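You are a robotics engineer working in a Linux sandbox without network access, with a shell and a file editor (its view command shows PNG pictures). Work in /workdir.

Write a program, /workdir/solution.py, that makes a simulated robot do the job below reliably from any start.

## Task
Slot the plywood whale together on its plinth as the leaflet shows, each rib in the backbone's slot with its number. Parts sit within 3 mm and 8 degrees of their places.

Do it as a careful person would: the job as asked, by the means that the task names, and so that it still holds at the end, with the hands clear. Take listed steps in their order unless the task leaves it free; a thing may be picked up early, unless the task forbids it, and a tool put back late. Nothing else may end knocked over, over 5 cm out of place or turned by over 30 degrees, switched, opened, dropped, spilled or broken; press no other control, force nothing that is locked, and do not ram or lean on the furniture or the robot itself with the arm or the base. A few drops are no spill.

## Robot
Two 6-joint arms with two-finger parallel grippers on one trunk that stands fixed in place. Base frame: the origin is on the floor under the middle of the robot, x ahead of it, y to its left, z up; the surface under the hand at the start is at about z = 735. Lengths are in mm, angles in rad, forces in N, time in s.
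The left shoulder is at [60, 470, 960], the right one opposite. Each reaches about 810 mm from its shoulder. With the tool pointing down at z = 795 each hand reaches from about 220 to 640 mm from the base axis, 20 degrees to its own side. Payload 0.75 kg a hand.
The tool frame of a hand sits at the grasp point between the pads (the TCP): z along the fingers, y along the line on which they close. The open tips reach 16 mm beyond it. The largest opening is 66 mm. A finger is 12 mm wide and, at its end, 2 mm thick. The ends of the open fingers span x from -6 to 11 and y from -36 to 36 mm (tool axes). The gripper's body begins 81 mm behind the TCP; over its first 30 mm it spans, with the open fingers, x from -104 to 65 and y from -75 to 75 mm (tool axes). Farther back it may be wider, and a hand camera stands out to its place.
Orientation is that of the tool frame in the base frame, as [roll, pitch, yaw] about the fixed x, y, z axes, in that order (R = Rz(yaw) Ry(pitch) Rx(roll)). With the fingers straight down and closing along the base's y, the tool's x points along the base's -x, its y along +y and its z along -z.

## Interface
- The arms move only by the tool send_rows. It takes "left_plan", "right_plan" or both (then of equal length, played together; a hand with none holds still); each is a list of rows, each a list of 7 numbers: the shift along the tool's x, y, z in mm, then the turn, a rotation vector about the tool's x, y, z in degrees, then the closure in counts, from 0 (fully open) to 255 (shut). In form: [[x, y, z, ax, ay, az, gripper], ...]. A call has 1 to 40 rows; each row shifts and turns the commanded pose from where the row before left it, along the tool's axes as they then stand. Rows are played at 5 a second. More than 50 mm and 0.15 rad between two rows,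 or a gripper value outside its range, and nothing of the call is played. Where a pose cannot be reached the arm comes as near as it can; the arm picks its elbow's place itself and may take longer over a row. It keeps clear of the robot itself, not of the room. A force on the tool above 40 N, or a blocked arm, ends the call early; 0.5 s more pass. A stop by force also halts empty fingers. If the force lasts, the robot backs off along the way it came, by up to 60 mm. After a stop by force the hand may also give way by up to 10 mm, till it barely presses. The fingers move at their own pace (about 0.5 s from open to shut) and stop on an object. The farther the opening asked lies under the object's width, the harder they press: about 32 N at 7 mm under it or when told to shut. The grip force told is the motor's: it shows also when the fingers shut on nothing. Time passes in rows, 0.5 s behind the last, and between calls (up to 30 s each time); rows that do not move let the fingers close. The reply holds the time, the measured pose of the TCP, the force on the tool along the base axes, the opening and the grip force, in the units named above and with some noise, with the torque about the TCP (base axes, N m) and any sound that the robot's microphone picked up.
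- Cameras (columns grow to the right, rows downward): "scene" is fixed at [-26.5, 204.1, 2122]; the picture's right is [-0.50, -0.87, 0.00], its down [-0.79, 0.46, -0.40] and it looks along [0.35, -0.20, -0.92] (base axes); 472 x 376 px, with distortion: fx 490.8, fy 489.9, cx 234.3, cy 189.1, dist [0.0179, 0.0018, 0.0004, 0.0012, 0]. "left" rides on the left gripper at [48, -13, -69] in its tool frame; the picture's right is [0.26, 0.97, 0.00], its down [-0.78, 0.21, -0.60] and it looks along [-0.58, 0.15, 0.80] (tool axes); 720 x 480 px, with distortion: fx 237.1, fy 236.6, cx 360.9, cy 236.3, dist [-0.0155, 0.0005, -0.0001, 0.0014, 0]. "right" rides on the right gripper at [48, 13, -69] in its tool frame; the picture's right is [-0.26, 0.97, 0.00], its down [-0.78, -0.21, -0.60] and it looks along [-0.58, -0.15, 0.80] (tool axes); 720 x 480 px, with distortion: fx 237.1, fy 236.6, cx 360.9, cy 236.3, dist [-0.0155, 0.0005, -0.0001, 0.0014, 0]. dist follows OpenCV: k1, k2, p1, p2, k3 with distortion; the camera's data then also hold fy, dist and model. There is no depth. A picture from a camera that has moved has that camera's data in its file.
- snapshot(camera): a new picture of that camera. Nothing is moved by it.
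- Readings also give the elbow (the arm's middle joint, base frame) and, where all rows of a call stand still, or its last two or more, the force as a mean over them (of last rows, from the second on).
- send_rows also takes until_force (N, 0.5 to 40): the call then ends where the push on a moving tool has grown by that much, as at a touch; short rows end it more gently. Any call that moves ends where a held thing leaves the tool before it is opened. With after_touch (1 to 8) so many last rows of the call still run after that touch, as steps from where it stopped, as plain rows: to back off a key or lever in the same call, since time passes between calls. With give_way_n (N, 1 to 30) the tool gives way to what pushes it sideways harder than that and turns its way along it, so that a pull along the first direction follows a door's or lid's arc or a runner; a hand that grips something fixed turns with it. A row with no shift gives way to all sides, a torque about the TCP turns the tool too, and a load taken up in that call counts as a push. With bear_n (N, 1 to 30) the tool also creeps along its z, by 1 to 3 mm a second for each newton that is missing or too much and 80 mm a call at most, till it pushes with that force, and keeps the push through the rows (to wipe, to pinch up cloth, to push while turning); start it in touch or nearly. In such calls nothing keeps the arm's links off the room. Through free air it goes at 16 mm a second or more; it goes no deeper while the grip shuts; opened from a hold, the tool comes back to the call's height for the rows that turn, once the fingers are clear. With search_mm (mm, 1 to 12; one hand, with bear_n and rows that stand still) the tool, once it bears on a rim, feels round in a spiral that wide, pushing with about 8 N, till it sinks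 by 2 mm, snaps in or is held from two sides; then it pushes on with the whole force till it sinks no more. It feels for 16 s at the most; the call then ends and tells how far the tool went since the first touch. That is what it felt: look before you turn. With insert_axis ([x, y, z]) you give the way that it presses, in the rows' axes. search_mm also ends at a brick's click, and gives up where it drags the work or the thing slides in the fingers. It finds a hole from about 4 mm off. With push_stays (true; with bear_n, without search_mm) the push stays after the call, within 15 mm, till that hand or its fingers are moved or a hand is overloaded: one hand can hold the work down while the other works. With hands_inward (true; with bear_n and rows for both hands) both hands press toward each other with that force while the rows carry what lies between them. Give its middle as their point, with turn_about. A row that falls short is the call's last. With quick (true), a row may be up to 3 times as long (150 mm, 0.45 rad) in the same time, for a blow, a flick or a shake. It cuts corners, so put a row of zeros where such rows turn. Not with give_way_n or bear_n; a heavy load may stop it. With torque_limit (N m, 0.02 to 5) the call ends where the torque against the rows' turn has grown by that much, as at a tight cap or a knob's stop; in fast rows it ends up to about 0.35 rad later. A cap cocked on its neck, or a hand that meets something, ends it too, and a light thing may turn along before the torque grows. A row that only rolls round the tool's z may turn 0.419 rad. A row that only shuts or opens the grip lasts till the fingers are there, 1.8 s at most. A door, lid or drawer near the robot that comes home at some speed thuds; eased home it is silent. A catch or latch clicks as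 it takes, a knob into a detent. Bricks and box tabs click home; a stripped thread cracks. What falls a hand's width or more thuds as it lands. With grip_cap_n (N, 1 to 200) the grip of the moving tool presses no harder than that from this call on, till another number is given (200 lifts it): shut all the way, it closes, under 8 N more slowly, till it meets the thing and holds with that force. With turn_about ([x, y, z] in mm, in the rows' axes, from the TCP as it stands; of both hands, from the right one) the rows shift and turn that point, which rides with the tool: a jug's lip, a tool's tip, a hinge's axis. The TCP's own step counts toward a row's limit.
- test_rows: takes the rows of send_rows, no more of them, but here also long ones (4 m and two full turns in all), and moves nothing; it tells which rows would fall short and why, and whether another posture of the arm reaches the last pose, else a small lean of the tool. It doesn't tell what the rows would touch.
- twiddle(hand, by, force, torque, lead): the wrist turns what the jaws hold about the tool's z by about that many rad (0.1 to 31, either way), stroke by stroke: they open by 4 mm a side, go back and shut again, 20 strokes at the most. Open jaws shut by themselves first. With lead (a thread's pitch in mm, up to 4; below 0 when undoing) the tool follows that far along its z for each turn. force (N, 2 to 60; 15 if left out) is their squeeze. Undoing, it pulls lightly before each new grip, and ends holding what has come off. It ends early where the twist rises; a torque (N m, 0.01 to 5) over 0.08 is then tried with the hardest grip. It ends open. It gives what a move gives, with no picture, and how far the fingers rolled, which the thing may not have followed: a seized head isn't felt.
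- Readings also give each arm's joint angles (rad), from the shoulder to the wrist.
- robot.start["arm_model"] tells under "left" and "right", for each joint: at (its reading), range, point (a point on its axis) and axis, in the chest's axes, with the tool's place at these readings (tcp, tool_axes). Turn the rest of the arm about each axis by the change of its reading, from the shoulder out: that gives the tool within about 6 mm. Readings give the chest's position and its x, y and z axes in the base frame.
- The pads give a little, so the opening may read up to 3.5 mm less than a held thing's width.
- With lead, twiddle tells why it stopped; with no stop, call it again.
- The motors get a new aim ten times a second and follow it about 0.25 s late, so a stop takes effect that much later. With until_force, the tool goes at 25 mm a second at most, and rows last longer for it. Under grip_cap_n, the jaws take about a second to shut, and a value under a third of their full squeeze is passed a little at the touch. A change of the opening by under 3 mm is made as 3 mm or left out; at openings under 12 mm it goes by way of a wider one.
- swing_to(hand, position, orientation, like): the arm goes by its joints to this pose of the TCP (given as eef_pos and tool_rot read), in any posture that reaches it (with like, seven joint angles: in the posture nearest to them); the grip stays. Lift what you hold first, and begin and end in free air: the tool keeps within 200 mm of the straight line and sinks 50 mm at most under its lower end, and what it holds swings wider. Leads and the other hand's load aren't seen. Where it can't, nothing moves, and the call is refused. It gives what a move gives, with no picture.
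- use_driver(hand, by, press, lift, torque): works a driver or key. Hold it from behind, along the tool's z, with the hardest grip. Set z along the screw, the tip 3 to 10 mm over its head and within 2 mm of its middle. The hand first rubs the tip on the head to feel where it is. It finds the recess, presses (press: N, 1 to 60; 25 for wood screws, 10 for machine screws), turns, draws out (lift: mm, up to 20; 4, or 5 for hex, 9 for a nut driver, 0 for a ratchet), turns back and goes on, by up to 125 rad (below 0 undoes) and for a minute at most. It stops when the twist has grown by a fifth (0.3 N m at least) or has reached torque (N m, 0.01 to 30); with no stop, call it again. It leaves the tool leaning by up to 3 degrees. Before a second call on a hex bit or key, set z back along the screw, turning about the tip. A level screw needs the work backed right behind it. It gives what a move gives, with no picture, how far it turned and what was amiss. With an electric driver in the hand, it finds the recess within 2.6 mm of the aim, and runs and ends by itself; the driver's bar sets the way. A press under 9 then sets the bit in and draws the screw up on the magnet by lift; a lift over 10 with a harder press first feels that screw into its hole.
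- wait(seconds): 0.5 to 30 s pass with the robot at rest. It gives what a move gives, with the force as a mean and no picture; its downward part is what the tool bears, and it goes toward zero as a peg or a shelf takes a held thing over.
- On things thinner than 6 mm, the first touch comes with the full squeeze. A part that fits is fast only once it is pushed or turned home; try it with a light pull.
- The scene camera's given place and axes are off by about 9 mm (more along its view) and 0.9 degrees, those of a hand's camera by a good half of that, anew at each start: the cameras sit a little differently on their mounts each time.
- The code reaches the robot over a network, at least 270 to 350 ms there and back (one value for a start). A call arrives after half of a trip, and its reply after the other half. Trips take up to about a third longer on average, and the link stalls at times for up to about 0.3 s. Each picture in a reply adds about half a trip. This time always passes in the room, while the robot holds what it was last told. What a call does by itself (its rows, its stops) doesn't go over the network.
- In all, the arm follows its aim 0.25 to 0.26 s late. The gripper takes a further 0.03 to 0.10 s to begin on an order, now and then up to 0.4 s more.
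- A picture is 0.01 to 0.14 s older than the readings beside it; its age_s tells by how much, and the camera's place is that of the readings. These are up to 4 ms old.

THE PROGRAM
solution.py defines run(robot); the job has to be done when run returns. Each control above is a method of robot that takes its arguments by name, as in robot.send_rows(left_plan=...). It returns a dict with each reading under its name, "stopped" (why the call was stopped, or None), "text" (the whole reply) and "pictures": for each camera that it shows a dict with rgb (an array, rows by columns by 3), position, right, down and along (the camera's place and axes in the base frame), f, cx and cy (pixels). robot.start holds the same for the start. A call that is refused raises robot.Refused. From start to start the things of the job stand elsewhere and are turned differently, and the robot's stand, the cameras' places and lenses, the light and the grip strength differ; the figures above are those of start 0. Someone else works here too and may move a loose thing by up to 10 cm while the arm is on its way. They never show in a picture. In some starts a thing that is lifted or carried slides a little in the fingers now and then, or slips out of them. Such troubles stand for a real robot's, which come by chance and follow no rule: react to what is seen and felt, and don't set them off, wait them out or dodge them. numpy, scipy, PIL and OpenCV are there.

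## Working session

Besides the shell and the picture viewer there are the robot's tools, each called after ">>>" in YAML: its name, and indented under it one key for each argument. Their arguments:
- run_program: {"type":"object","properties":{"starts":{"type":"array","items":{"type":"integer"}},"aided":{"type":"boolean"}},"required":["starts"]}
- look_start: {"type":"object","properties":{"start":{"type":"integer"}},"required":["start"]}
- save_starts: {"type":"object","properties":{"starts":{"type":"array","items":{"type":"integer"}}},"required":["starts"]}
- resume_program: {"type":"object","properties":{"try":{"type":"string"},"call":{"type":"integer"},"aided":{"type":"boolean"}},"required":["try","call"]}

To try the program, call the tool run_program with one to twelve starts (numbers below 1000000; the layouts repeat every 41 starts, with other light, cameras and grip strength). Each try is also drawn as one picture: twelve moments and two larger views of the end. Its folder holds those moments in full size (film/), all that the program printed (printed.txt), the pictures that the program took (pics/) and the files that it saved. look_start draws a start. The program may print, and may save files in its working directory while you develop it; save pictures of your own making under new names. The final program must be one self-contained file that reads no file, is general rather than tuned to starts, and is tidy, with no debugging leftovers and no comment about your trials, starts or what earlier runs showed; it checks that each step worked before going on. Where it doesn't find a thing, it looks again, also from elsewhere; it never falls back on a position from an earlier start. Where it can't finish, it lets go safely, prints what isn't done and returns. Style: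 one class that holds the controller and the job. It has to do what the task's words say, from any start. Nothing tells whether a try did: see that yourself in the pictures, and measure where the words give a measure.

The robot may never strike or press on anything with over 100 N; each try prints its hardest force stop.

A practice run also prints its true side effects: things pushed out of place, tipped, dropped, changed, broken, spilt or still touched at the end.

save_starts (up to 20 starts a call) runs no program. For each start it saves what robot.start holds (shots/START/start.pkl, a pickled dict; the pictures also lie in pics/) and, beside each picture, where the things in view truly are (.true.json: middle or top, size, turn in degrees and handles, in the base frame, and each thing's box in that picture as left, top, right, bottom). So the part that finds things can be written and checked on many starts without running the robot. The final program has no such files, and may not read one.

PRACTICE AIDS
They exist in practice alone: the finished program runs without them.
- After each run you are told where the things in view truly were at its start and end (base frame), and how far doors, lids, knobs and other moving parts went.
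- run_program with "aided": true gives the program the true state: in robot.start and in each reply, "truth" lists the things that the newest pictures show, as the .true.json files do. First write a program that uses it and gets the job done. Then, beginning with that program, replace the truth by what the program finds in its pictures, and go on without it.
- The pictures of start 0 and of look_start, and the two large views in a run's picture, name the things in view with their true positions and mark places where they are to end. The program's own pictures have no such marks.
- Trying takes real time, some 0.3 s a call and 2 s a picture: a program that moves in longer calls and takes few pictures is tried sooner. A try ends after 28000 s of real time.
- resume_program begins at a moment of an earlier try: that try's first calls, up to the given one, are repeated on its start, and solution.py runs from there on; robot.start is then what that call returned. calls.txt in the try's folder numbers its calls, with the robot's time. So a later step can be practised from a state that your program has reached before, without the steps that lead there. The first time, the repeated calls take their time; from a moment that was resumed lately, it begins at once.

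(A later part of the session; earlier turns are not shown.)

```bash
cd /workdir; cat src/b_model.py
```

```text
# ---------------------------------------------------------------- the kit, as measured (mm)

UNKNOWN, HIDDEN, BLACK, PLY, BURNT, BLUE, WHITE, CHERRY, GREY, SEA, TEAL, SKY, TABLE, INK, GLOSS = range(15)
PALETTE = np.array([(90, 90, 90), (12, 12, 12), (14, 13, 12), (175, 140, 90), (62, 40, 28), (52, 82, 120),
                    (175, 165, 152), (170, 115, 76), (116, 108, 100), (42, 68, 145), (32, 122, 112),
                    (88, 122, 168), (66, 60, 56), (30, 20, 14), (40, 38, 36)], float)
TABLE_TOP = 735.0
UPRIGHT = turn("x", 90)


def plate(outline, face, rim=BURNT, marks=()):
    """A part cut from 6 mm sheet: it stands in the x-z plane, its foot at z = 0."""
    return slab(outline, -3, 3, face, rim, marks, UPRIGHT)


def block(x0, x1, y0, y1, z0, z1, material=HIDDEN):
    return slab(box(x0, x1, y0, y1), z0, z1, material, material)


def bounding_box(shape):
    return block(*np.c_[shape.points.min(0), shape.points.max(0)].ravel())


def mouth(x, y, length, width):
    return box(x - length / 2, x + length / 2, y - width / 2, y + width / 2), INK


def notch(x, edge, end):
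    """The outline of a slot with a flared mouth, from left to right."""
    throat = edge + np.sign(end - edge) * 4
    return [(x - 5.1, edge), (x - 3.15, throat), (x - 3.15, end), (x + 3.15, end), (x + 3.15, throat), (x + 5.1, edge)]


def tab(length, depth):
    return [(length / 2 - 1.5, 0), (length / 2, 2), (length / 2, depth)]


TAB_DEPTH = 14.0
RIB_SIZES = [(52, 67.2), (58, 74.4), (62, 80.2), (64, 83), (62, 81), (59.2, 77.2), (55, 72.7), (50, 67),
             (45.2, 60.5), (40, 54.1), (36, 48.5), (32, 42.9)]
RIB_SLOT_SHARE = 0.461
RIB_SLOTS = [(-148 + 24 * k, 32.4 if k > 8 else 34, 17.2 + 1.35 * max(k - 8, 0)) for k in range(12)]
LEG_SLOTS = {"front leg": -88, "hind leg": 32}


def rib_outline(number):
    width, height = RIB_SIZES[number - 1]
    angles = np.radians([-57, -43, -28, -14, *np.linspace(0, 90, 8)])
    rise = np.where(angles < 0, -0.545, 0.53) * abs(np.sin(angles)) ** 0.84
    side = np.c_[width / 2 * np.round(np.cos(angles), 9) ** 0.84, height * np.round(0.47 + rise, 3)].tolist()
    if number == 3:
        side[1:5] = [(26.4, 13.6), (36.2, 14.3), (69, 9), (61.5, 21.8), (31.2, 40.2)]
    return mirrored(notch(0, 0, RIB_SLOT_SHARE * height)[3:] + side)


WAVE = mirrored(tab(100, TAB_DEPTH) + [(70, TAB_DEPTH)] + [
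    (70 - k * 70 / 12, (25.2, 26.1, 28, 31.2, 36)[min(k % 8, 8 - k % 8)]) for k in range(13)])
NAME_PLATE = mirrored(tab(70, TAB_DEPTH) + [(48, TAB_DEPTH), (48, 30), (44, 34)])
LEG = mirrored(tab(44, TAB_DEPTH) + [(28, TAB_DEPTH), (28, 18), (15.1, 34.2), (13.2, 86)] + notch(0, 86, 72.3)[:2:-1])
SPOUT = mirrored(notch(0, 0, 14)[3:] + [(11.5, 0), (11.5, 22.6), (7.6, 34), (13, 43.3), (22.1, 39.8), (25.2, 48.2),
                                        (17.1, 57.2), (7.2, 54.4), (0, 64.2)])
FLUKE = mirrored([(0, -19.3), (8.9, -18.8), (22, -16.1), (41, -3.2), (53.9, 22), (32.1, 19.2), (13, 12.3), (0, 16.1)])
BACKBONE = ([(-155, 0), (-158, -8.2), (-170, -16.2), (-190, -18.2), (-212, -15.2), (-229, -5.3), (-236.3, 10),
             (-238.5, 29.3), (-230.5, 48.9), (-214.7, 60)] + notch(-188.1, 62, 48)
            + [(-170, 62), (-161, 52), (-157, 36)] + [point for slot in RIB_SLOTS for point in notch(*slot)]
            + [(140, 32), (164.8, 40.2), (176, 52.1), (182.8, 52.1), (182.8, 63.5), (184.6, 66), (195.4, 66),
               (197.2, 63.5), (197.2, 52.1), (204.2, 52.1), (197.6, 39.2), (177.8, 24.7), (149, 14.5), (45, 0)]
            + notch(32, 0, 7.8)[::-1] + notch(-88, 0, 7.8)[::-1])
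EYE = [(-184.6 + 4 * np.cos(a), 26 + 4 * np.sin(a)) for a in np.arange(12) * np.pi / 6]

OUTLINES = {"name plate": NAME_PLATE, "teal wave": WAVE, "blue wave": WAVE, "front leg": LEG, "hind leg": LEG,
            "backbone": BACKBONE, **{f"rib {k}": rib_outline(k) for k in range(1, 13)}, "fluke": FLUKE, "spout": SPOUT}
LOOKS = {"name plate": (GLOSS, GLOSS), "teal wave": (TEAL, TEAL), "blue wave": (SEA, SEA), "front leg": (PLY,),
         "hind leg": (PLY,), "backbone": (PLY, BURNT, [(EYE, INK)]), "spout": (WHITE,),
         "fluke": (SKY, BURNT, [mouth(0, 0, 7.8, 15.8)]),
         **{f"rib {k + 1}": ((PLY, BLUE, WHITE)[k % 3],) for k in range(12)}}
RACKS = {"left rack": {"blue wave": (0, -135), "rib 1": (46, -81), "spout": (-46, -81), "rib 2": (46, -27),
                       "rib 6": (-46, -27), "rib 3": (0, 27), "rib 4": (46, 81), "rib 5": (-46, 81),
                       "front leg": (0, 135)},
         "right rack": {"name plate": (0, -135), "teal wave": (0, -81), "rib 10": (46, -27), "rib 12": (-46, -27),
                        "rib 11": (46, 27), "rib 9": (-46, 27), "rib 7": (46, 81), "rib 8": (-46, 81),
                        "hind leg": (0, 135)}}
RACK_DEPTH = 12.5
BRACKET = mirrored([(21.9, 5.5), (21.9, 19.2), (12.2, 35.3)])


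def face_points(name, spacing):
    """A grid on both faces of a part."""
    outline = np.array(OUTLINES[name], "f4")
    grid = product(*[np.arange(low, high, spacing) for low, high in zip(outline.min(0), outline.max(0))])
    return np.array([(x, y, z) for x, z in grid if cv2.pointPolygonTest(outline, (x, z), False) >= 0 for y in (-3, 3)])


def rack_mouth(name, x, y):
    points = edge_points(SHAPES[name], 0.5)
    return mouth(x, y, 2 * points[points[:, 2] < RACK_DEPTH, 0].max() + 0.5, 6.5)


SHAPES = {name: plate(outline, *LOOKS[name]) for name, outline in OUTLINES.items()}
SHAPES.update({rack: slab(box(-92, 92, -158, 158, 8), 0, 16.3, GREY, GREY,
                          [rack_mouth(name, x, y) for name, (x, y) in slots.items()])
               for rack, slots in RACKS.items()})
SHAPES["plinth"] = slab(box(-165, 165, -63, 63, 14), 0, 20, CHERRY, BURNT,
                        [mouth(-78, 46.9, 102.5, 8.55), mouth(78, 46.9, 102.5, 8.55), mouth(60, -50, 72.5, 8.6),
                         *[mouth(x, 0, 8.6, 46.5) for x in LEG_SLOTS.values()]])
SHAPES["rest"] = joined(slab(box(-158.2, 42.2, -24.2, 24.2, 5.4), 0, 5.5, PLY, BURNT),
                        *[slab(BRACKET, -5.9, 5.9, PLY, BURNT, (), move(x) @ turn("z", 90) @ UPRIGHT) for x in (-124, 8)])
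SHAPES["block"] = block(-32, 32, -11, 11, 0, 17.6)
SHAPES["leaflet"] = slab(box(-280, 280, 0, 304), -100, 0, HIDDEN, HIDDEN, (), turn("x", 60))
SHAPES["trunk"] = block(-200, 178, -600, 600, -300, -130)
CONVEX = ("plinth", "left rack", "right rack", "leaflet", "trunk")
EDGE_POINTS = {name: edge_points(shape, 8 if name in CONVEX else 3) for name, shape in SHAPES.items()}
SKIN_POINTS = {**EDGE_POINTS, **{name: np.vstack([EDGE_POINTS[name], face_points(name, 4)]) for name in OUTLINES}}

# Where each part waits, and how deep it sits there.
STORES = {name: (rack, move(x, y, 4), RACK_DEPTH) for rack, slots in RACKS.items() for name, (x, y) in slots.items()}
STORES["backbone"] = ("rest", move(z=21.5), 14)
STORES["fluke"] = ("block", move(z=20.6) @ turn("x", -90), 0)

# Where each part belongs, in the leaflet's order, and how far above that it meets the mouths of its slots.
ACROSS = turn("z", 90)
SEATS = {"name plate": ("plinth", move(60, -50, 8), (12,)),
         "teal wave": ("plinth", move(78, 46.9, 8), (12,)),
         "blue wave": ("plinth", move(-78, 46.9, 8), (12,)),
         **{leg: ("plinth", move(x, 0, 8) @ ACROSS, (12,)) for leg, x in LEG_SLOTS.items()},
         "backbone": ("plinth", move(z=71.8), (22, 8)),
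         **{f"rib {k + 1}": ("backbone", move(x, 0, end - RIB_SLOT_SHARE * size[1]) @ ACROSS,
                             (edge - end + RIB_SLOT_SHARE * size[1], RIB_SLOT_SHARE * size[1], edge - end))
            for k, ((x, edge, end), size) in enumerate(zip(RIB_SLOTS, RIB_SIZES))},
         "fluke": ("backbone", move(190, 0, 55.1) @ turn("z", -90) @ turn("x", -90), (14,)),
         "spout": ("backbone", move(-188.1, 0, 33.6) @ ACROSS, (28.4, 13.4))}

# Parts that would tip the backbone off its legs, the hand that keeps it down meanwhile, and where.
STEADY = {**dict.fromkeys(("rib 1", "rib 2", "rib 3"), ("right", "backbone", (32, 0, 34))),
          **dict.fromkeys(("rib 9", "rib 10", "rib 11", "rib 12", "fluke"), ("left", "rib 4", (0, 0, RIB_SIZES[3][1]))),
          "spout": ("right", "rib 8", (0, 0, RIB_SIZES[7][1]))}


# ---------------------------------------------------------------- the hand, in the tool's frame

def finger(side, material):
    tip = [(-2.46, 0.05, 16.5), (7.46, 0, 16), (7.46, 1.8, 16), (-2.46, 1.8, 16.5)]
    root = [(-23.1, 5.75, -40), (18.35, 6.2, -40), (18.35, 26.95, -40), (-23.1, 26.95, -40)]
    return loft(*[(np.array(ring) * (1, side, 1))[::side] for ring in (root, tip)], material, material)


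def knuckle(side, reach):
    front = [(-20, 3, -22), (16, 3, -22), (16, 13 + reach / 4.5, -22), (-20, 13 + reach / 4.5, -22)]
    back = [(-30, 2, -78), (28, 2, -78), (28, reach, -78), (-30, reach, -78)]
    return loft(*[(np.array(ring) * (1, side, 1))[::side] for ring in (back, front)], HIDDEN, HIDDEN)


# A finger as it is, as it masks the hand camera's view, and as it shows there.
JAWS = {(side, kind): (finger(side, material), knuckle(side, reach)) for side in (1, -1)
        for kind, material, reach in (("solid", HIDDEN, 32), ("mask", HIDDEN, 68), ("shown", BLACK, 68))}
PALM = [block(-32, 32, -75, 75, -120, -78), block(-106, -30, -28, 28, -158, -88),
        block(30, 66, -26, 26, -100, -58), block(-36, 36, -36, 36, -235, -120)]
PAD = move(2.5, 0, 8)


def jaws(opening, kind):
    return [(shape, move(y=side * opening / 2)) for side in (1, -1) for shape in JAWS[side, kind]]


def hand_solids(opening, kind="solid"):
    return jaws(opening, kind) + [(shape, np.eye(4)) for shape in PALM]


@lru_cache(maxsize=64)
def hand_points(opening):
    return np.vstack([apply(place, edge_points(shape, 8)) for shape, place in hand_solids(opening)])


# ---------------------------------------------------------------- ways to hold a part

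def face_anchors(name):
    """Points of a part that the fingers may aim at, each with a cost."""
    if name == "backbone":
        return [((x, 8), ((x + 64) / 25) ** 2) for x in (-64, -40, -88, -16, -112, -136)]
    if "wave" in name:
        return [((x, 22), abs(x) / 50) for x in (0, -47, 47, -60, 60)]
    if name == "name plate":
        return [((x, 20), abs(x) / 50) for x in (0, -30, 30)]
    if name == "fluke":
        return [((x, 4), 1) for x in (-30, 30)]
    height = max(z for _, z in OUTLINES[name])
    return [((0, share * height), cost) for share, cost in ((0.6, 0), (0.4, 0.3))]


def face_grasps(name):
    """Pad poses in a part's frame with a finger on each face, leaning in the part's plane; the deeper the safer."""
    outline = np.array(OUTLINES[name], "f4")
    hull = cv2.convexHull(outline) if "leg" in name or "rib" in name and name != "rib 3" else outline
    for anchor, cost in face_anchors(name):
        for lean in (0, -15, 15, -30, 30, -45, 45, -60, 60, -75, 75, -105, 105, -135, 135, -160, 160):
            back = np.array([np.sin(np.radians(lean)), np.cos(np.radians(lean))])
            edge = max(far for far in range(-20, 80) if cv2.pointPolygonTest(hull, tuple(anchor + far * back), False) >= 0)
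            for depth, more in ((19, 0), (14, 0.5), (9, 1.5), (5.5, 3), (2, 5.5)):
                x, z = anchor + (edge - depth) * back
                if cv2.pointPolygonTest(outline, tuple((x, z) - 6 * back), False) >= 0:
                    yield move(x, 0, z) @ turn("y", lean) @ DOWN, 6.0, 22.0, cost + more + min(abs(lean) / 35, 3) ** 2


def edge_grasps(name):
    """Pad poses in a part's frame with a finger on each of two opposite edges, tilted out of its plane."""
    if name == "fluke":
        for tilt in (0, -20, 20, -40, 40):
            for cant in (0, -6, 6, -12, 12):
                sin, cos = np.sin(np.radians(cant)), np.cos(np.radians(cant))
                pad = move(z=-1.6) @ turn("x", -90 - cant) @ turn("y", tilt) @ move(z=abs(17.7 * abs(sin) - 3 * cos) - 5.5)
                yield pad, 35.4 * cos + 6 * abs(sin), 12.0, (tilt / 35) ** 2 + (cant / 8) ** 2
        return
    if name == "backbone":
        for x in (-52, -76, -28, -100, -4, -124):
            for tilt in (-25, 25, -36, 36, -45, 45, -54, 54, -63, 63):
                pad = move(x, 0, 25.5) @ turn("x", tilt) @ move(z=8.3) @ ACROSS @ DOWN
                yield pad, 41.7, 2.2, 5.5 + ((x + 64) / 25) ** 2 + (tilt / 45) ** 2
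        return
    if "leg" in name:
        holds = [(0, 76, 27.1, 14, 4), (0, 68, 27.4, 14, 3)]
    elif "rib" in name and name != "rib 3":
        width, height = RIB_SIZES[int(name[4:]) - 1]
        holds = [(0, 0.47 * height + up, width, min(12, 66 - width), 5 + abs(up - 1) / 3) for up in (1, 4, -6)]
    else:
        holds = []
    for x, z, width, slack, cost in holds:
        for tilt in (0, -12, 12, -24, 24, -36, 36, -50, 50, -70, 70):
            yield move(x, 0, z) @ turn("x", tilt) @ ACROSS @ DOWN, width, slack, cost + (tilt / 35) ** 2


def narrows(name):
    """Where a part that lies flat is taken across: a point, the direction in degrees, and the width there."""
    if "rib" in name:
        width, height = RIB_SIZES[int(name[4:]) - 1]
        return [(0, 47 if name == "rib 3" else 0.47 * height, 0, width)]
    return {"plate": [(x, 17, 90, 34) for x in (0, -22, 22)],
            "wave": [(0, 18, 90, 36), (-23.3, 13, 90, 26), (23.3, 13, 90, 26)],
            "leg": [(0, 45, 0, 29.6), (0, 76, 0, 27.2)],
            "backbone": [(x, 17, 90, 34) for x in (-64, -40, -16, -112)],
            "fluke": [(0, -1.6, 90, 35.4)],
            "spout": [(0, 16, 0, 23), (0, 31, 0, 19.5)]}[name.split()[-1]]


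def flat_grasps(name):
    """Pad poses in a part's frame with the fingertips beside two edges, down at the face that it lies on."""
    for (x, z, across, width), face, tilt in product(narrows(name), (-90, 90), (0, -20, 20, -35, 35)):
        back = 8.3 + (5 * abs(np.sin(np.radians(tilt))) - 2.7) / np.cos(np.radians(tilt))
        pad = move(x, 0, z) @ turn("y", across) @ turn("x", face) @ ACROSS @ turn("y", tilt) @ move(z=-back)
        yield pad, width, min(14, 66 - width), 14 + (tilt / 20) ** 2


def grasps_of(name, *kinds):
    """Each way to hold a part: the tool's pose in its frame, the width held, the room to open beyond that,
    and whether the fingers must come and go along their own length."""
    for kind in kinds:
        axial = kind is flat_grasps or kind is edge_grasps and name in ("backbone", "fluke")
        for (pad, width, slack, cost), flip in product(kind(name), (0, 180)):
            tool = pad @ turn("z", flip) @ inv(PAD)
            if min(gap(shape, apply(inv(tool @ place), EDGE_POINTS[name])) for shape, place in hand_solids(width + 2)) > -0.3:
                yield Record(tool=tool, width=width, slack=slack, cost=cost, axial=axial)
```

```bash
cd /workdir; cat src/c_vision.py
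```

```text
# ---------------------------------------------------------------- pictures

NEAR = 12.0
GRAZING = 0.25


def make_view(picture):
    """A picture with its lens; `pose` is the camera's pose as the robot gives it."""
    axes = np.array([picture["right"], picture["down"], picture["along"]], float).T
    rgb = np.asarray(picture["rgb"], "f4")
    return Record(rgb=rgb, size=np.array(rgb.shape[1::-1]),
                  pose=pose(picture["position"], Rotation.from_matrix(axes).as_matrix()),
                  focal=np.array([picture["f"], picture.get("fy", picture["f"])]),
                  centre=np.array([picture["cx"], picture["cy"]]),
                  dist=np.array(picture.get("dist", np.zeros(5)), float))


def project(view, points):
    """Undistorted pixels of points in the camera's frame."""
    return points[..., :2] / np.maximum(points[..., 2:], 1e-3) * view.focal + view.centre


def colours_at(view, pixels):
    """The picture's colours at a 2-D array of undistorted pixels."""
    x, y = np.moveaxis(np.clip((pixels - view.centre) / view.focal, -3, 3), -1, 0)
    k1, k2, p1, p2 = view.dist[:4]
    r2 = x * x + y * y
    radial = 1 + k1 * r2 + k2 * r2 * r2
    u = (x * radial + 2 * p1 * x * y + p2 * (r2 + 2 * x * x)) * view.focal[0] + view.centre[0]
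    v = (y * radial + p1 * (r2 + 2 * y * y) + 2 * p2 * x * y) * view.focal[1] + view.centre[1]
    return cv2.remap(view.rgb, u.astype("f4"), v.astype("f4"), cv2.INTER_LINEAR,
                     borderMode=cv2.BORDER_REPLICATE)


def clip_near(polygon):
    out = []
    for a, b in zip(polygon, np.roll(polygon, -1, 0)):
        if a[2] >= NEAR:
            out.append(a)
        if (a[2] >= NEAR) != (b[2] >= NEAR):
            out.append(a + (b - a) * (NEAR - a[2]) / (b[2] - a[2]))
    return np.array(out)


def render(view, bodies):
    """Which face of which body each pixel shows; bodies are (mesh, pose in the camera's frame)."""
    width, height = view.size
    face_at = np.zeros((height, width), np.int32)
    nearness = np.zeros((height, width), "f4")
    columns, rows = np.arange(width, dtype="f4"), np.arange(height, dtype="f4")[:, None]
    planes, materials, shades, starts = [np.zeros((1, 3))], [[UNKNOWN]], [[1.0]], []
    count = 1
    for shape, place in bodies:
        points = apply(place, shape.points)
        normals = shape.normals @ place[:3, :3].T
        offsets = np.einsum("ij,ij->i", normals, points[shape.first])
        plane = normals / np.minimum(offsets, -1e-6)[:, None]
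        plane[:, :2] /= view.focal
        plane[:, 2] -= plane[:, :2] @ view.centre
        pixels = project(view, points)
        ahead = points[:, 2] >= NEAR
        outside = (pixels.max(0) < 0).any() or (pixels.min(0) > view.size).any()
        for k in np.flatnonzero(offsets < -1e-3) if ahead.any() and not outside else ():
            face = shape.faces[k]
            if not ahead[face].any():
                continue
            outline = pixels[face] if ahead[face].all() else project(view, clip_near(points[face]))
            x0, y0 = np.maximum(outline.min(0), 0).astype(int)
            x1, y1 = np.minimum(outline.max(0) + 2, view.size).astype(int)
            if x1 <= x0 or y1 <= y0:
                continue
            mask = np.zeros((y1 - y0, x1 - x0), np.uint8)
            cv2.fillPoly(mask, [np.round((outline - (x0, y0)) * 16).astype(np.int32)], 1, shift=4)
            a, b, c = plane[k].astype("f4")
            near = np.minimum(a * columns[x0:x1] + b * rows[y0:y1] + c,
                              1 / max(points[face, 2].min(), NEAR) * 1.001)
            front = (mask > 0) & (near > nearness[y0:y1, x0:x1])
            nearness[y0:y1, x0:x1][front] = near[front]
            face_at[y0:y1, x0:x1][front] = count + k
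        starts.append(count)
        count += len(plane)
        planes.append(plane)
        mirrors = (shape.materials == GLOSS) & (-offsets < GRAZING * np.linalg.norm(points.mean(0)))
        materials.append(np.where(mirrors, HIDDEN, shape.materials))
        shades.append(0.45 + 0.55 * np.maximum(normals @ view.pose[2, :3], 0))
    return Record(face_at=face_at, planes=np.vstack(planes), starts=starts,
                  materials=np.concatenate(materials), shades=np.concatenate(shades))


def edge_samples(view, bodies, wanted, spacing):
    """Points on the visible edges of the wanted bodies, with the materials on either side."""
    drawn = render(view, bodies)
    found = []
    for index in wanted:
        shape, place = bodies[index]
        points = apply(place, shape.points)
        a, b = points[shape.edges[:, 0]], points[shape.edges[:, 1]]
        depth = np.maximum(np.minimum(a[:, 2], b[:, 2]), 50)
        counts = np.clip(np.round(np.linalg.norm(b - a, axis=1) * view.focal[0] / depth / spacing), 1, 90)
        counts = counts.astype(int)
        edge = np.repeat(np.arange(len(a)), counts)
        share = (np.arange(len(edge)) - np.repeat(np.cumsum(counts) - counts, counts) + 0.5) / counts[edge]
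        along = (b - a)[edge]
        spot = a[edge] + along * share[:, None]
        pixel = project(view, spot)
        tangent = project(view, spot + 1e-3 * along) - pixel
        length = np.linalg.norm(tangent, axis=1) + 1e-12
        normal = tangent[:, ::-1] * (1, -1) / length[:, None]
        keep = (spot[:, 2] > NEAR) & (pixel > 7).all(1) & (pixel < view.size - 8).all(1) & (length > 2e-3)
        keep &= (length * 1e3 / counts[edge] > 0.4 * spacing) | (np.arange(len(edge)) % 2 == 0)
        edge, spot, pixel, normal = edge[keep], spot[keep], pixel[keep], normal[keep]
        beside = np.round(pixel[:, None] + normal[:, None] * np.array([-2.8, -1.6, 1.6, 2.8])[:, None]).astype(int)
        faces = drawn.face_at[beside[..., 1], beside[..., 0]]
        material = drawn.materials[faces]
        own = shape.edge_faces[edge] + drawn.starts[index]
        keep = (faces[:, 1:3, None] == own[:, None]).any((1, 2))
        near = np.einsum("nkj,nj->nk", drawn.planes[faces[:, 1:3]], np.c_[pixel, np.ones(len(pixel))])
        keep &= (near * spot[:, 2:] < 1.004).all(1)
        keep &= (material[:, 0] == material[:, 1]) & (material[:, 2] == material[:, 3])
        keep &= (material[:, 1] != material[:, 2]) & (material != HIDDEN).all(1)
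        found.append((spot[keep], pixel[keep], normal[keep], material[keep, 1:3],
                      drawn.shades[faces[keep, 1:3]], np.full(keep.sum(), index)))
    spot, pixel, normal, sides, shades, body = [np.concatenate(column) for column in zip(*found)]
    first, second = np.moveaxis(PALETTE[sides] * shades[..., None], 1, 0)
    size = np.linalg.norm(second - first, axis=1) + 1e-6
    sure = np.clip(size / (0.3 * np.linalg.norm(first + second, axis=1)) - 0.3, 0, 1) * (sides != UNKNOWN).all(1)
    return Record(spot=spot, pixel=pixel, normal=normal, sides=sides, shades=shades, body=body,
                  step=(second - first) / size[:, None], sure=sure)


def tint(colour):
    """Hue of a colour, drawn toward grey where it is too dark to tell."""
    logs = np.log(colour + 14.0)
    return np.stack([logs[..., 0] - logs[..., 1], logs[..., 2] - logs[..., 1]], -1)


def likeness(colour, material, light):
    """How well colours fit a material (0 to 1), whatever the shade that it lies in."""
    expected = PALETTE[material]
    ratio = (colour.sum(-1) + 6) / (expected.sum(-1) + 6)
    shade = np.clip(ratio, 0.3 * light, 1.7)
    miss = ((tint(colour) - tint(expected * shade[..., None])) ** 2).sum(-1) / 0.2 ** 2
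    miss = miss + (np.log(ratio / shade) / 0.3) ** 2
    return np.where(material == UNKNOWN, 0.6, np.exp(-0.5 * miss))


def edge_candidates(view, samples, reach, keep=4):
    """The best few colour steps on each sample's normal: their offsets (px) and scores."""
    steps = np.arange(-reach - 3, reach + 4)
    line = samples.pixel[:, None] + samples.normal[:, None] * steps[:, None]
    across = samples.normal[:, None, ::-1] * (1, -1)
    profile = sum(colours_at(view, line + across * k) for k in (-1, 0, 1)) / 3
    before, after = profile[:, :-4], profile[:, 4:]
    slope = profile[:, 3:-1] - profile[:, 1:-3]
    size = np.linalg.norm(slope, axis=-1)
    agree = np.einsum("ntc,nc->nt", slope, samples.step) / (size + 1e-6)
    sure = samples.sure[:, None]
    agree = (1 - sure) * (0.8 + 0.2 * agree) + sure * np.clip(0.35 + 0.9 * agree, 0, 1)
    contrast = size / (7 + 0.08 * np.linalg.norm(before + after, axis=-1) / 2)
    score = contrast ** 2 / (1 + contrast ** 2) * agree
    for side, colour in enumerate((before, after)):
        score *= 0.2 + 0.8 * likeness(colour, samples.sides[:, side, None], samples.shades[:, side, None])
    low, mid, high = size[:, :-2], size[:, 1:-1], size[:, 2:]
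    score = np.where((mid >= low) & (mid > high), score[:, 1:-1], 0)
    offset = steps[3:-3] + 0.5 * (high - low) / np.maximum(2 * mid - low - high, 1e-6)
    best = np.argsort(-score, 1)[:, :keep]
    score = np.take_along_axis(score, best, 1)
    return np.where(score > 0, np.take_along_axis(offset, best, 1), 0), score


def sensitivity(view, samples, frame):
    """How far each sample moves along its normal (px) under a twist of the given frame."""
    gain = samples.normal * view.focal / samples.spot[:, 2:]
    pull = np.c_[gain, -(gain * samples.spot[:, :2]).sum(1) / samples.spot[:, 2]] @ frame[:3, :3]
    return np.c_[pull, np.cross(apply(inv(frame), samples.spot), pull)]


SAMPLE_WEIGHT = 0.25


def settle(jacobian, offset, score, start, widths):
    """Robust least squares on the candidates, with a unit prior on every parameter."""
    now = start.copy()
    for width in widths:
        miss = offset - (jacobian @ (now - start))[:, None]
        weight = score * np.exp(-0.5 * (miss / width) ** 2)
        weight /= weight.sum(1, keepdims=True) + 0.12
        weight *= SAMPLE_WEIGHT / width ** 2
        info = (jacobian.T * weight.sum(1)) @ jacobian + np.eye(len(now))
        now = now + np.linalg.solve(info, jacobian.T @ (weight * miss).sum(1) - now)
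    return now, info


def support(offset, score, shift, width):
    return (score * np.exp(-0.5 * ((offset - shift[:, None]) / width) ** 2)).max(1)


def best_start(jacobian, offset, score, start, reach):
    """Tries many draws from the prior and settles the most promising of them."""
    draws = np.random.default_rng(0).normal(size=(200 * reach, len(start))) - start
    draws[0] = 0
    grid = np.arange(-reach - 1, reach + 2)
    table = (score[:, None] * np.exp(-0.5 * ((offset[:, None] - grid[:, None]) / (1.5 + reach / 16)) ** 2)).max(2)
    table[:, [0, -1]] = 0
    some = np.arange(0, len(score), max(1, len(score) // 300))
    cells = np.clip(np.round(draws @ jacobian[some].T).astype(int) + reach + 1, 0, len(grid) - 1)
    results = []
    for k in [0, *np.argsort(-table[some, cells].sum(1))[:9]]:
        shifted = offset - (jacobian @ draws[k])[:, None]
        now, _ = settle(jacobian, shifted, score, start + draws[k], np.geomspace(3 + reach / 10, 1, 10))
        merit = support(offset, score, jacobian @ (now - start), 1.2).sum() - now @ now
        results.append((merit, now))
    return best_of(results)[1]


def refine(view, bodies, wanted, slopes, state, reach):
    """One round of laying the wanted bodies' edges on the picture's, looking at most `reach` px aside.

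    slopes[k] tells how body k twists with each of the unknowns, which now stand at `state`.
    """
    samples = edge_samples(view, bodies, wanted, 4 if reach < 8 else 6)
    samples.state, samples.info, samples.hit, samples.reach = state, np.eye(len(state)), np.zeros(0, bool), 3
    if not len(samples.spot):
        return samples
    jacobian = np.zeros((len(samples.spot), len(state)))
    for k in wanted:
        jacobian[samples.body == k] = sensitivity(view, samples, bodies[k][1])[samples.body == k] @ slopes[k]
    reach = samples.reach = int(min(reach, 5 + 3.5 * np.percentile(np.linalg.norm(jacobian, axis=1), 90)))
    offset, score = edge_candidates(view, samples, reach, 4 + reach // 12)
    if reach >= 8:
        samples.state = best_start(jacobian, offset, score, state, reach)
    else:
        widths = (2.5, 2, 1.5, 1.2, 1, 1, 0.8, 0.8) if reach > 3 else (1.2, 1, 0.8, 0.7, 0.6, 0.6)
        samples.state, samples.info = settle(jacobian, offset, score, state, widths)
    samples.shift = jacobian @ (samples.state - state)
    samples.hit = support(offset, score, samples.shift, 1.0) > 0.12
    return samples


def share_met(hits):
    """What share of the edge samples was met; a few alone tell little either way."""
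    return (hits.sum() + 4) / (len(hits) + 6)


def flattened(view, plane, half, cell):
    """The picture as it lies on a plane (given in the camera's frame), and where the plane is in it."""
    x, y = np.meshgrid(*[np.arange(-n, n + 1) * cell for n in half])
    points = apply(plane, np.dstack([x, y, 0 * x]))
    pixels = project(view, points)
    return colours_at(view, pixels), (points[..., 2] > NEAR) & (pixels > 0).all(2) & (pixels < view.size - 1).all(2)


def template(eye, bodies, plane, half, cell):
    """How bodies on the table would look from the eye, flattened on a plane (all in the base frame)."""
    along = plane[:3, 3] - eye
    distance = np.linalg.norm(along)
    aim = pose(eye, Rotation.align_vectors([along], [(0, 0, 1)])[0].as_matrix())
    size = int(2.6 * np.hypot(*half))
    view = Record(size=np.array([size, size]), focal=np.full(2, distance / cell), centre=np.full(2, size / 2),
                  dist=np.zeros(5), pose=aim)
    drawn = render(view, [(shape, inv(aim) @ place) for shape, place in bodies])
    colours = PALETTE[np.where(drawn.materials == UNKNOWN, TABLE, drawn.materials)]
    view.rgb = cv2.GaussianBlur(colours[drawn.face_at].astype("f4"), (0, 0), 0.9)
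    return flattened(view, inv(aim) @ plane, half, cell)[0]


def vivid(picture):
    """A picture in which hue counts for more than brightness."""
    roots = np.sqrt(picture)
    return 4 * roots - 3 * roots.mean(2, keepdims=True)


def best_match(view, eye, bodies, middle, span, angles, cell):
    """Slides and turns the bodies over the table about `middle`; gives the best likeness and move."""
    points = np.vstack([apply(inv(middle) @ place, shape.points) for shape, place in bodies])
    half = ((abs(points[:, :2]).max(0) + 12) / cell).astype(int)
    model = vivid(template(eye[:3, 3], bodies, middle, half, cell))
    slide = np.divide(span, cell).astype(int)
    best = (-1.0, np.eye(4))
    for angle in angles:
        plane = middle @ turn("z", angle)
        picture, inside = flattened(view, inv(eye) @ plane, half + slide, cell)
        picture[~inside] = PALETTE[TABLE]
        scores = cv2.matchTemplate(vivid(picture) + grain(picture.shape), model, cv2.TM_CCOEFF_NORMED)
        _, score, _, at = cv2.minMaxLoc(scores)
        if score > best[0]:
            best = (score, plane @ move(*(np.array(at) - slide) * cell) @ inv(middle))
    return best


def grain(shape):
    """A little noise, so that a blank stretch of table is like nothing."""
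    return np.random.default_rng(0).normal(0, 0.35, shape).astype("f4")


def lying_place(view, eye, bodies, name, middle):
    """Where a part most likely lies flat about `middle`, by its well-lit colour where no body has or hides that."""
    material, cell, half = LOOKS[name][0], 2.0, (100, 100) if name != "backbone" else (200, 200)
    plane, drawn = middle @ move(z=6), render(view, [(shape, inv(eye) @ place) for shape, place in bodies])
    taken = cv2.dilate(np.isin(drawn.materials[drawn.face_at], (material, HIDDEN)).astype("f4"), np.ones((5, 5)))
    picture, inside = flattened(view, inv(eye) @ plane, half, cell)
    taken = flattened(Record(**{**vars(view), "rgb": taken}), inv(eye) @ plane, half, cell)[0]
    like = (likeness(picture, np.full(inside.shape, material), 4.0) * inside * (1 - taken)).astype("f4")
    outline = np.insert(OUTLINES[name], 1, 0, axis=1)
    centre = move(*-(outline.min(0) + outline.max(0)) / 2)
    size = int(np.linalg.norm(apply(centre, outline), axis=1).max() / cell) + 6
    best = (-np.inf, None)
    for angle, face in product(np.arange(0, 360, 500 / size ** 1.2), (90, -90) if name == "backbone" else (-90,)):
        lying, mask = turn("z", angle) @ turn("x", face) @ centre, np.zeros((2 * size + 1, 2 * size + 1), "u1")
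        cv2.fillPoly(mask, [np.round(apply(lying, outline)[:, :2] / cell + size).astype(np.int32)], 1)
        ring = cv2.dilate(mask, np.ones((7, 7), "u1")) - mask
        _, score, _, at = cv2.minMaxLoc(cv2.filter2D(like, -1, (mask / mask.sum() - ring / ring.sum()).astype("f4"),
                                                     borderType=cv2.BORDER_CONSTANT))
        if score > best[0]:
            best = (score, middle @ move(*(np.array(at) - half) * cell, 3) @ lying)
    return best[1]
```

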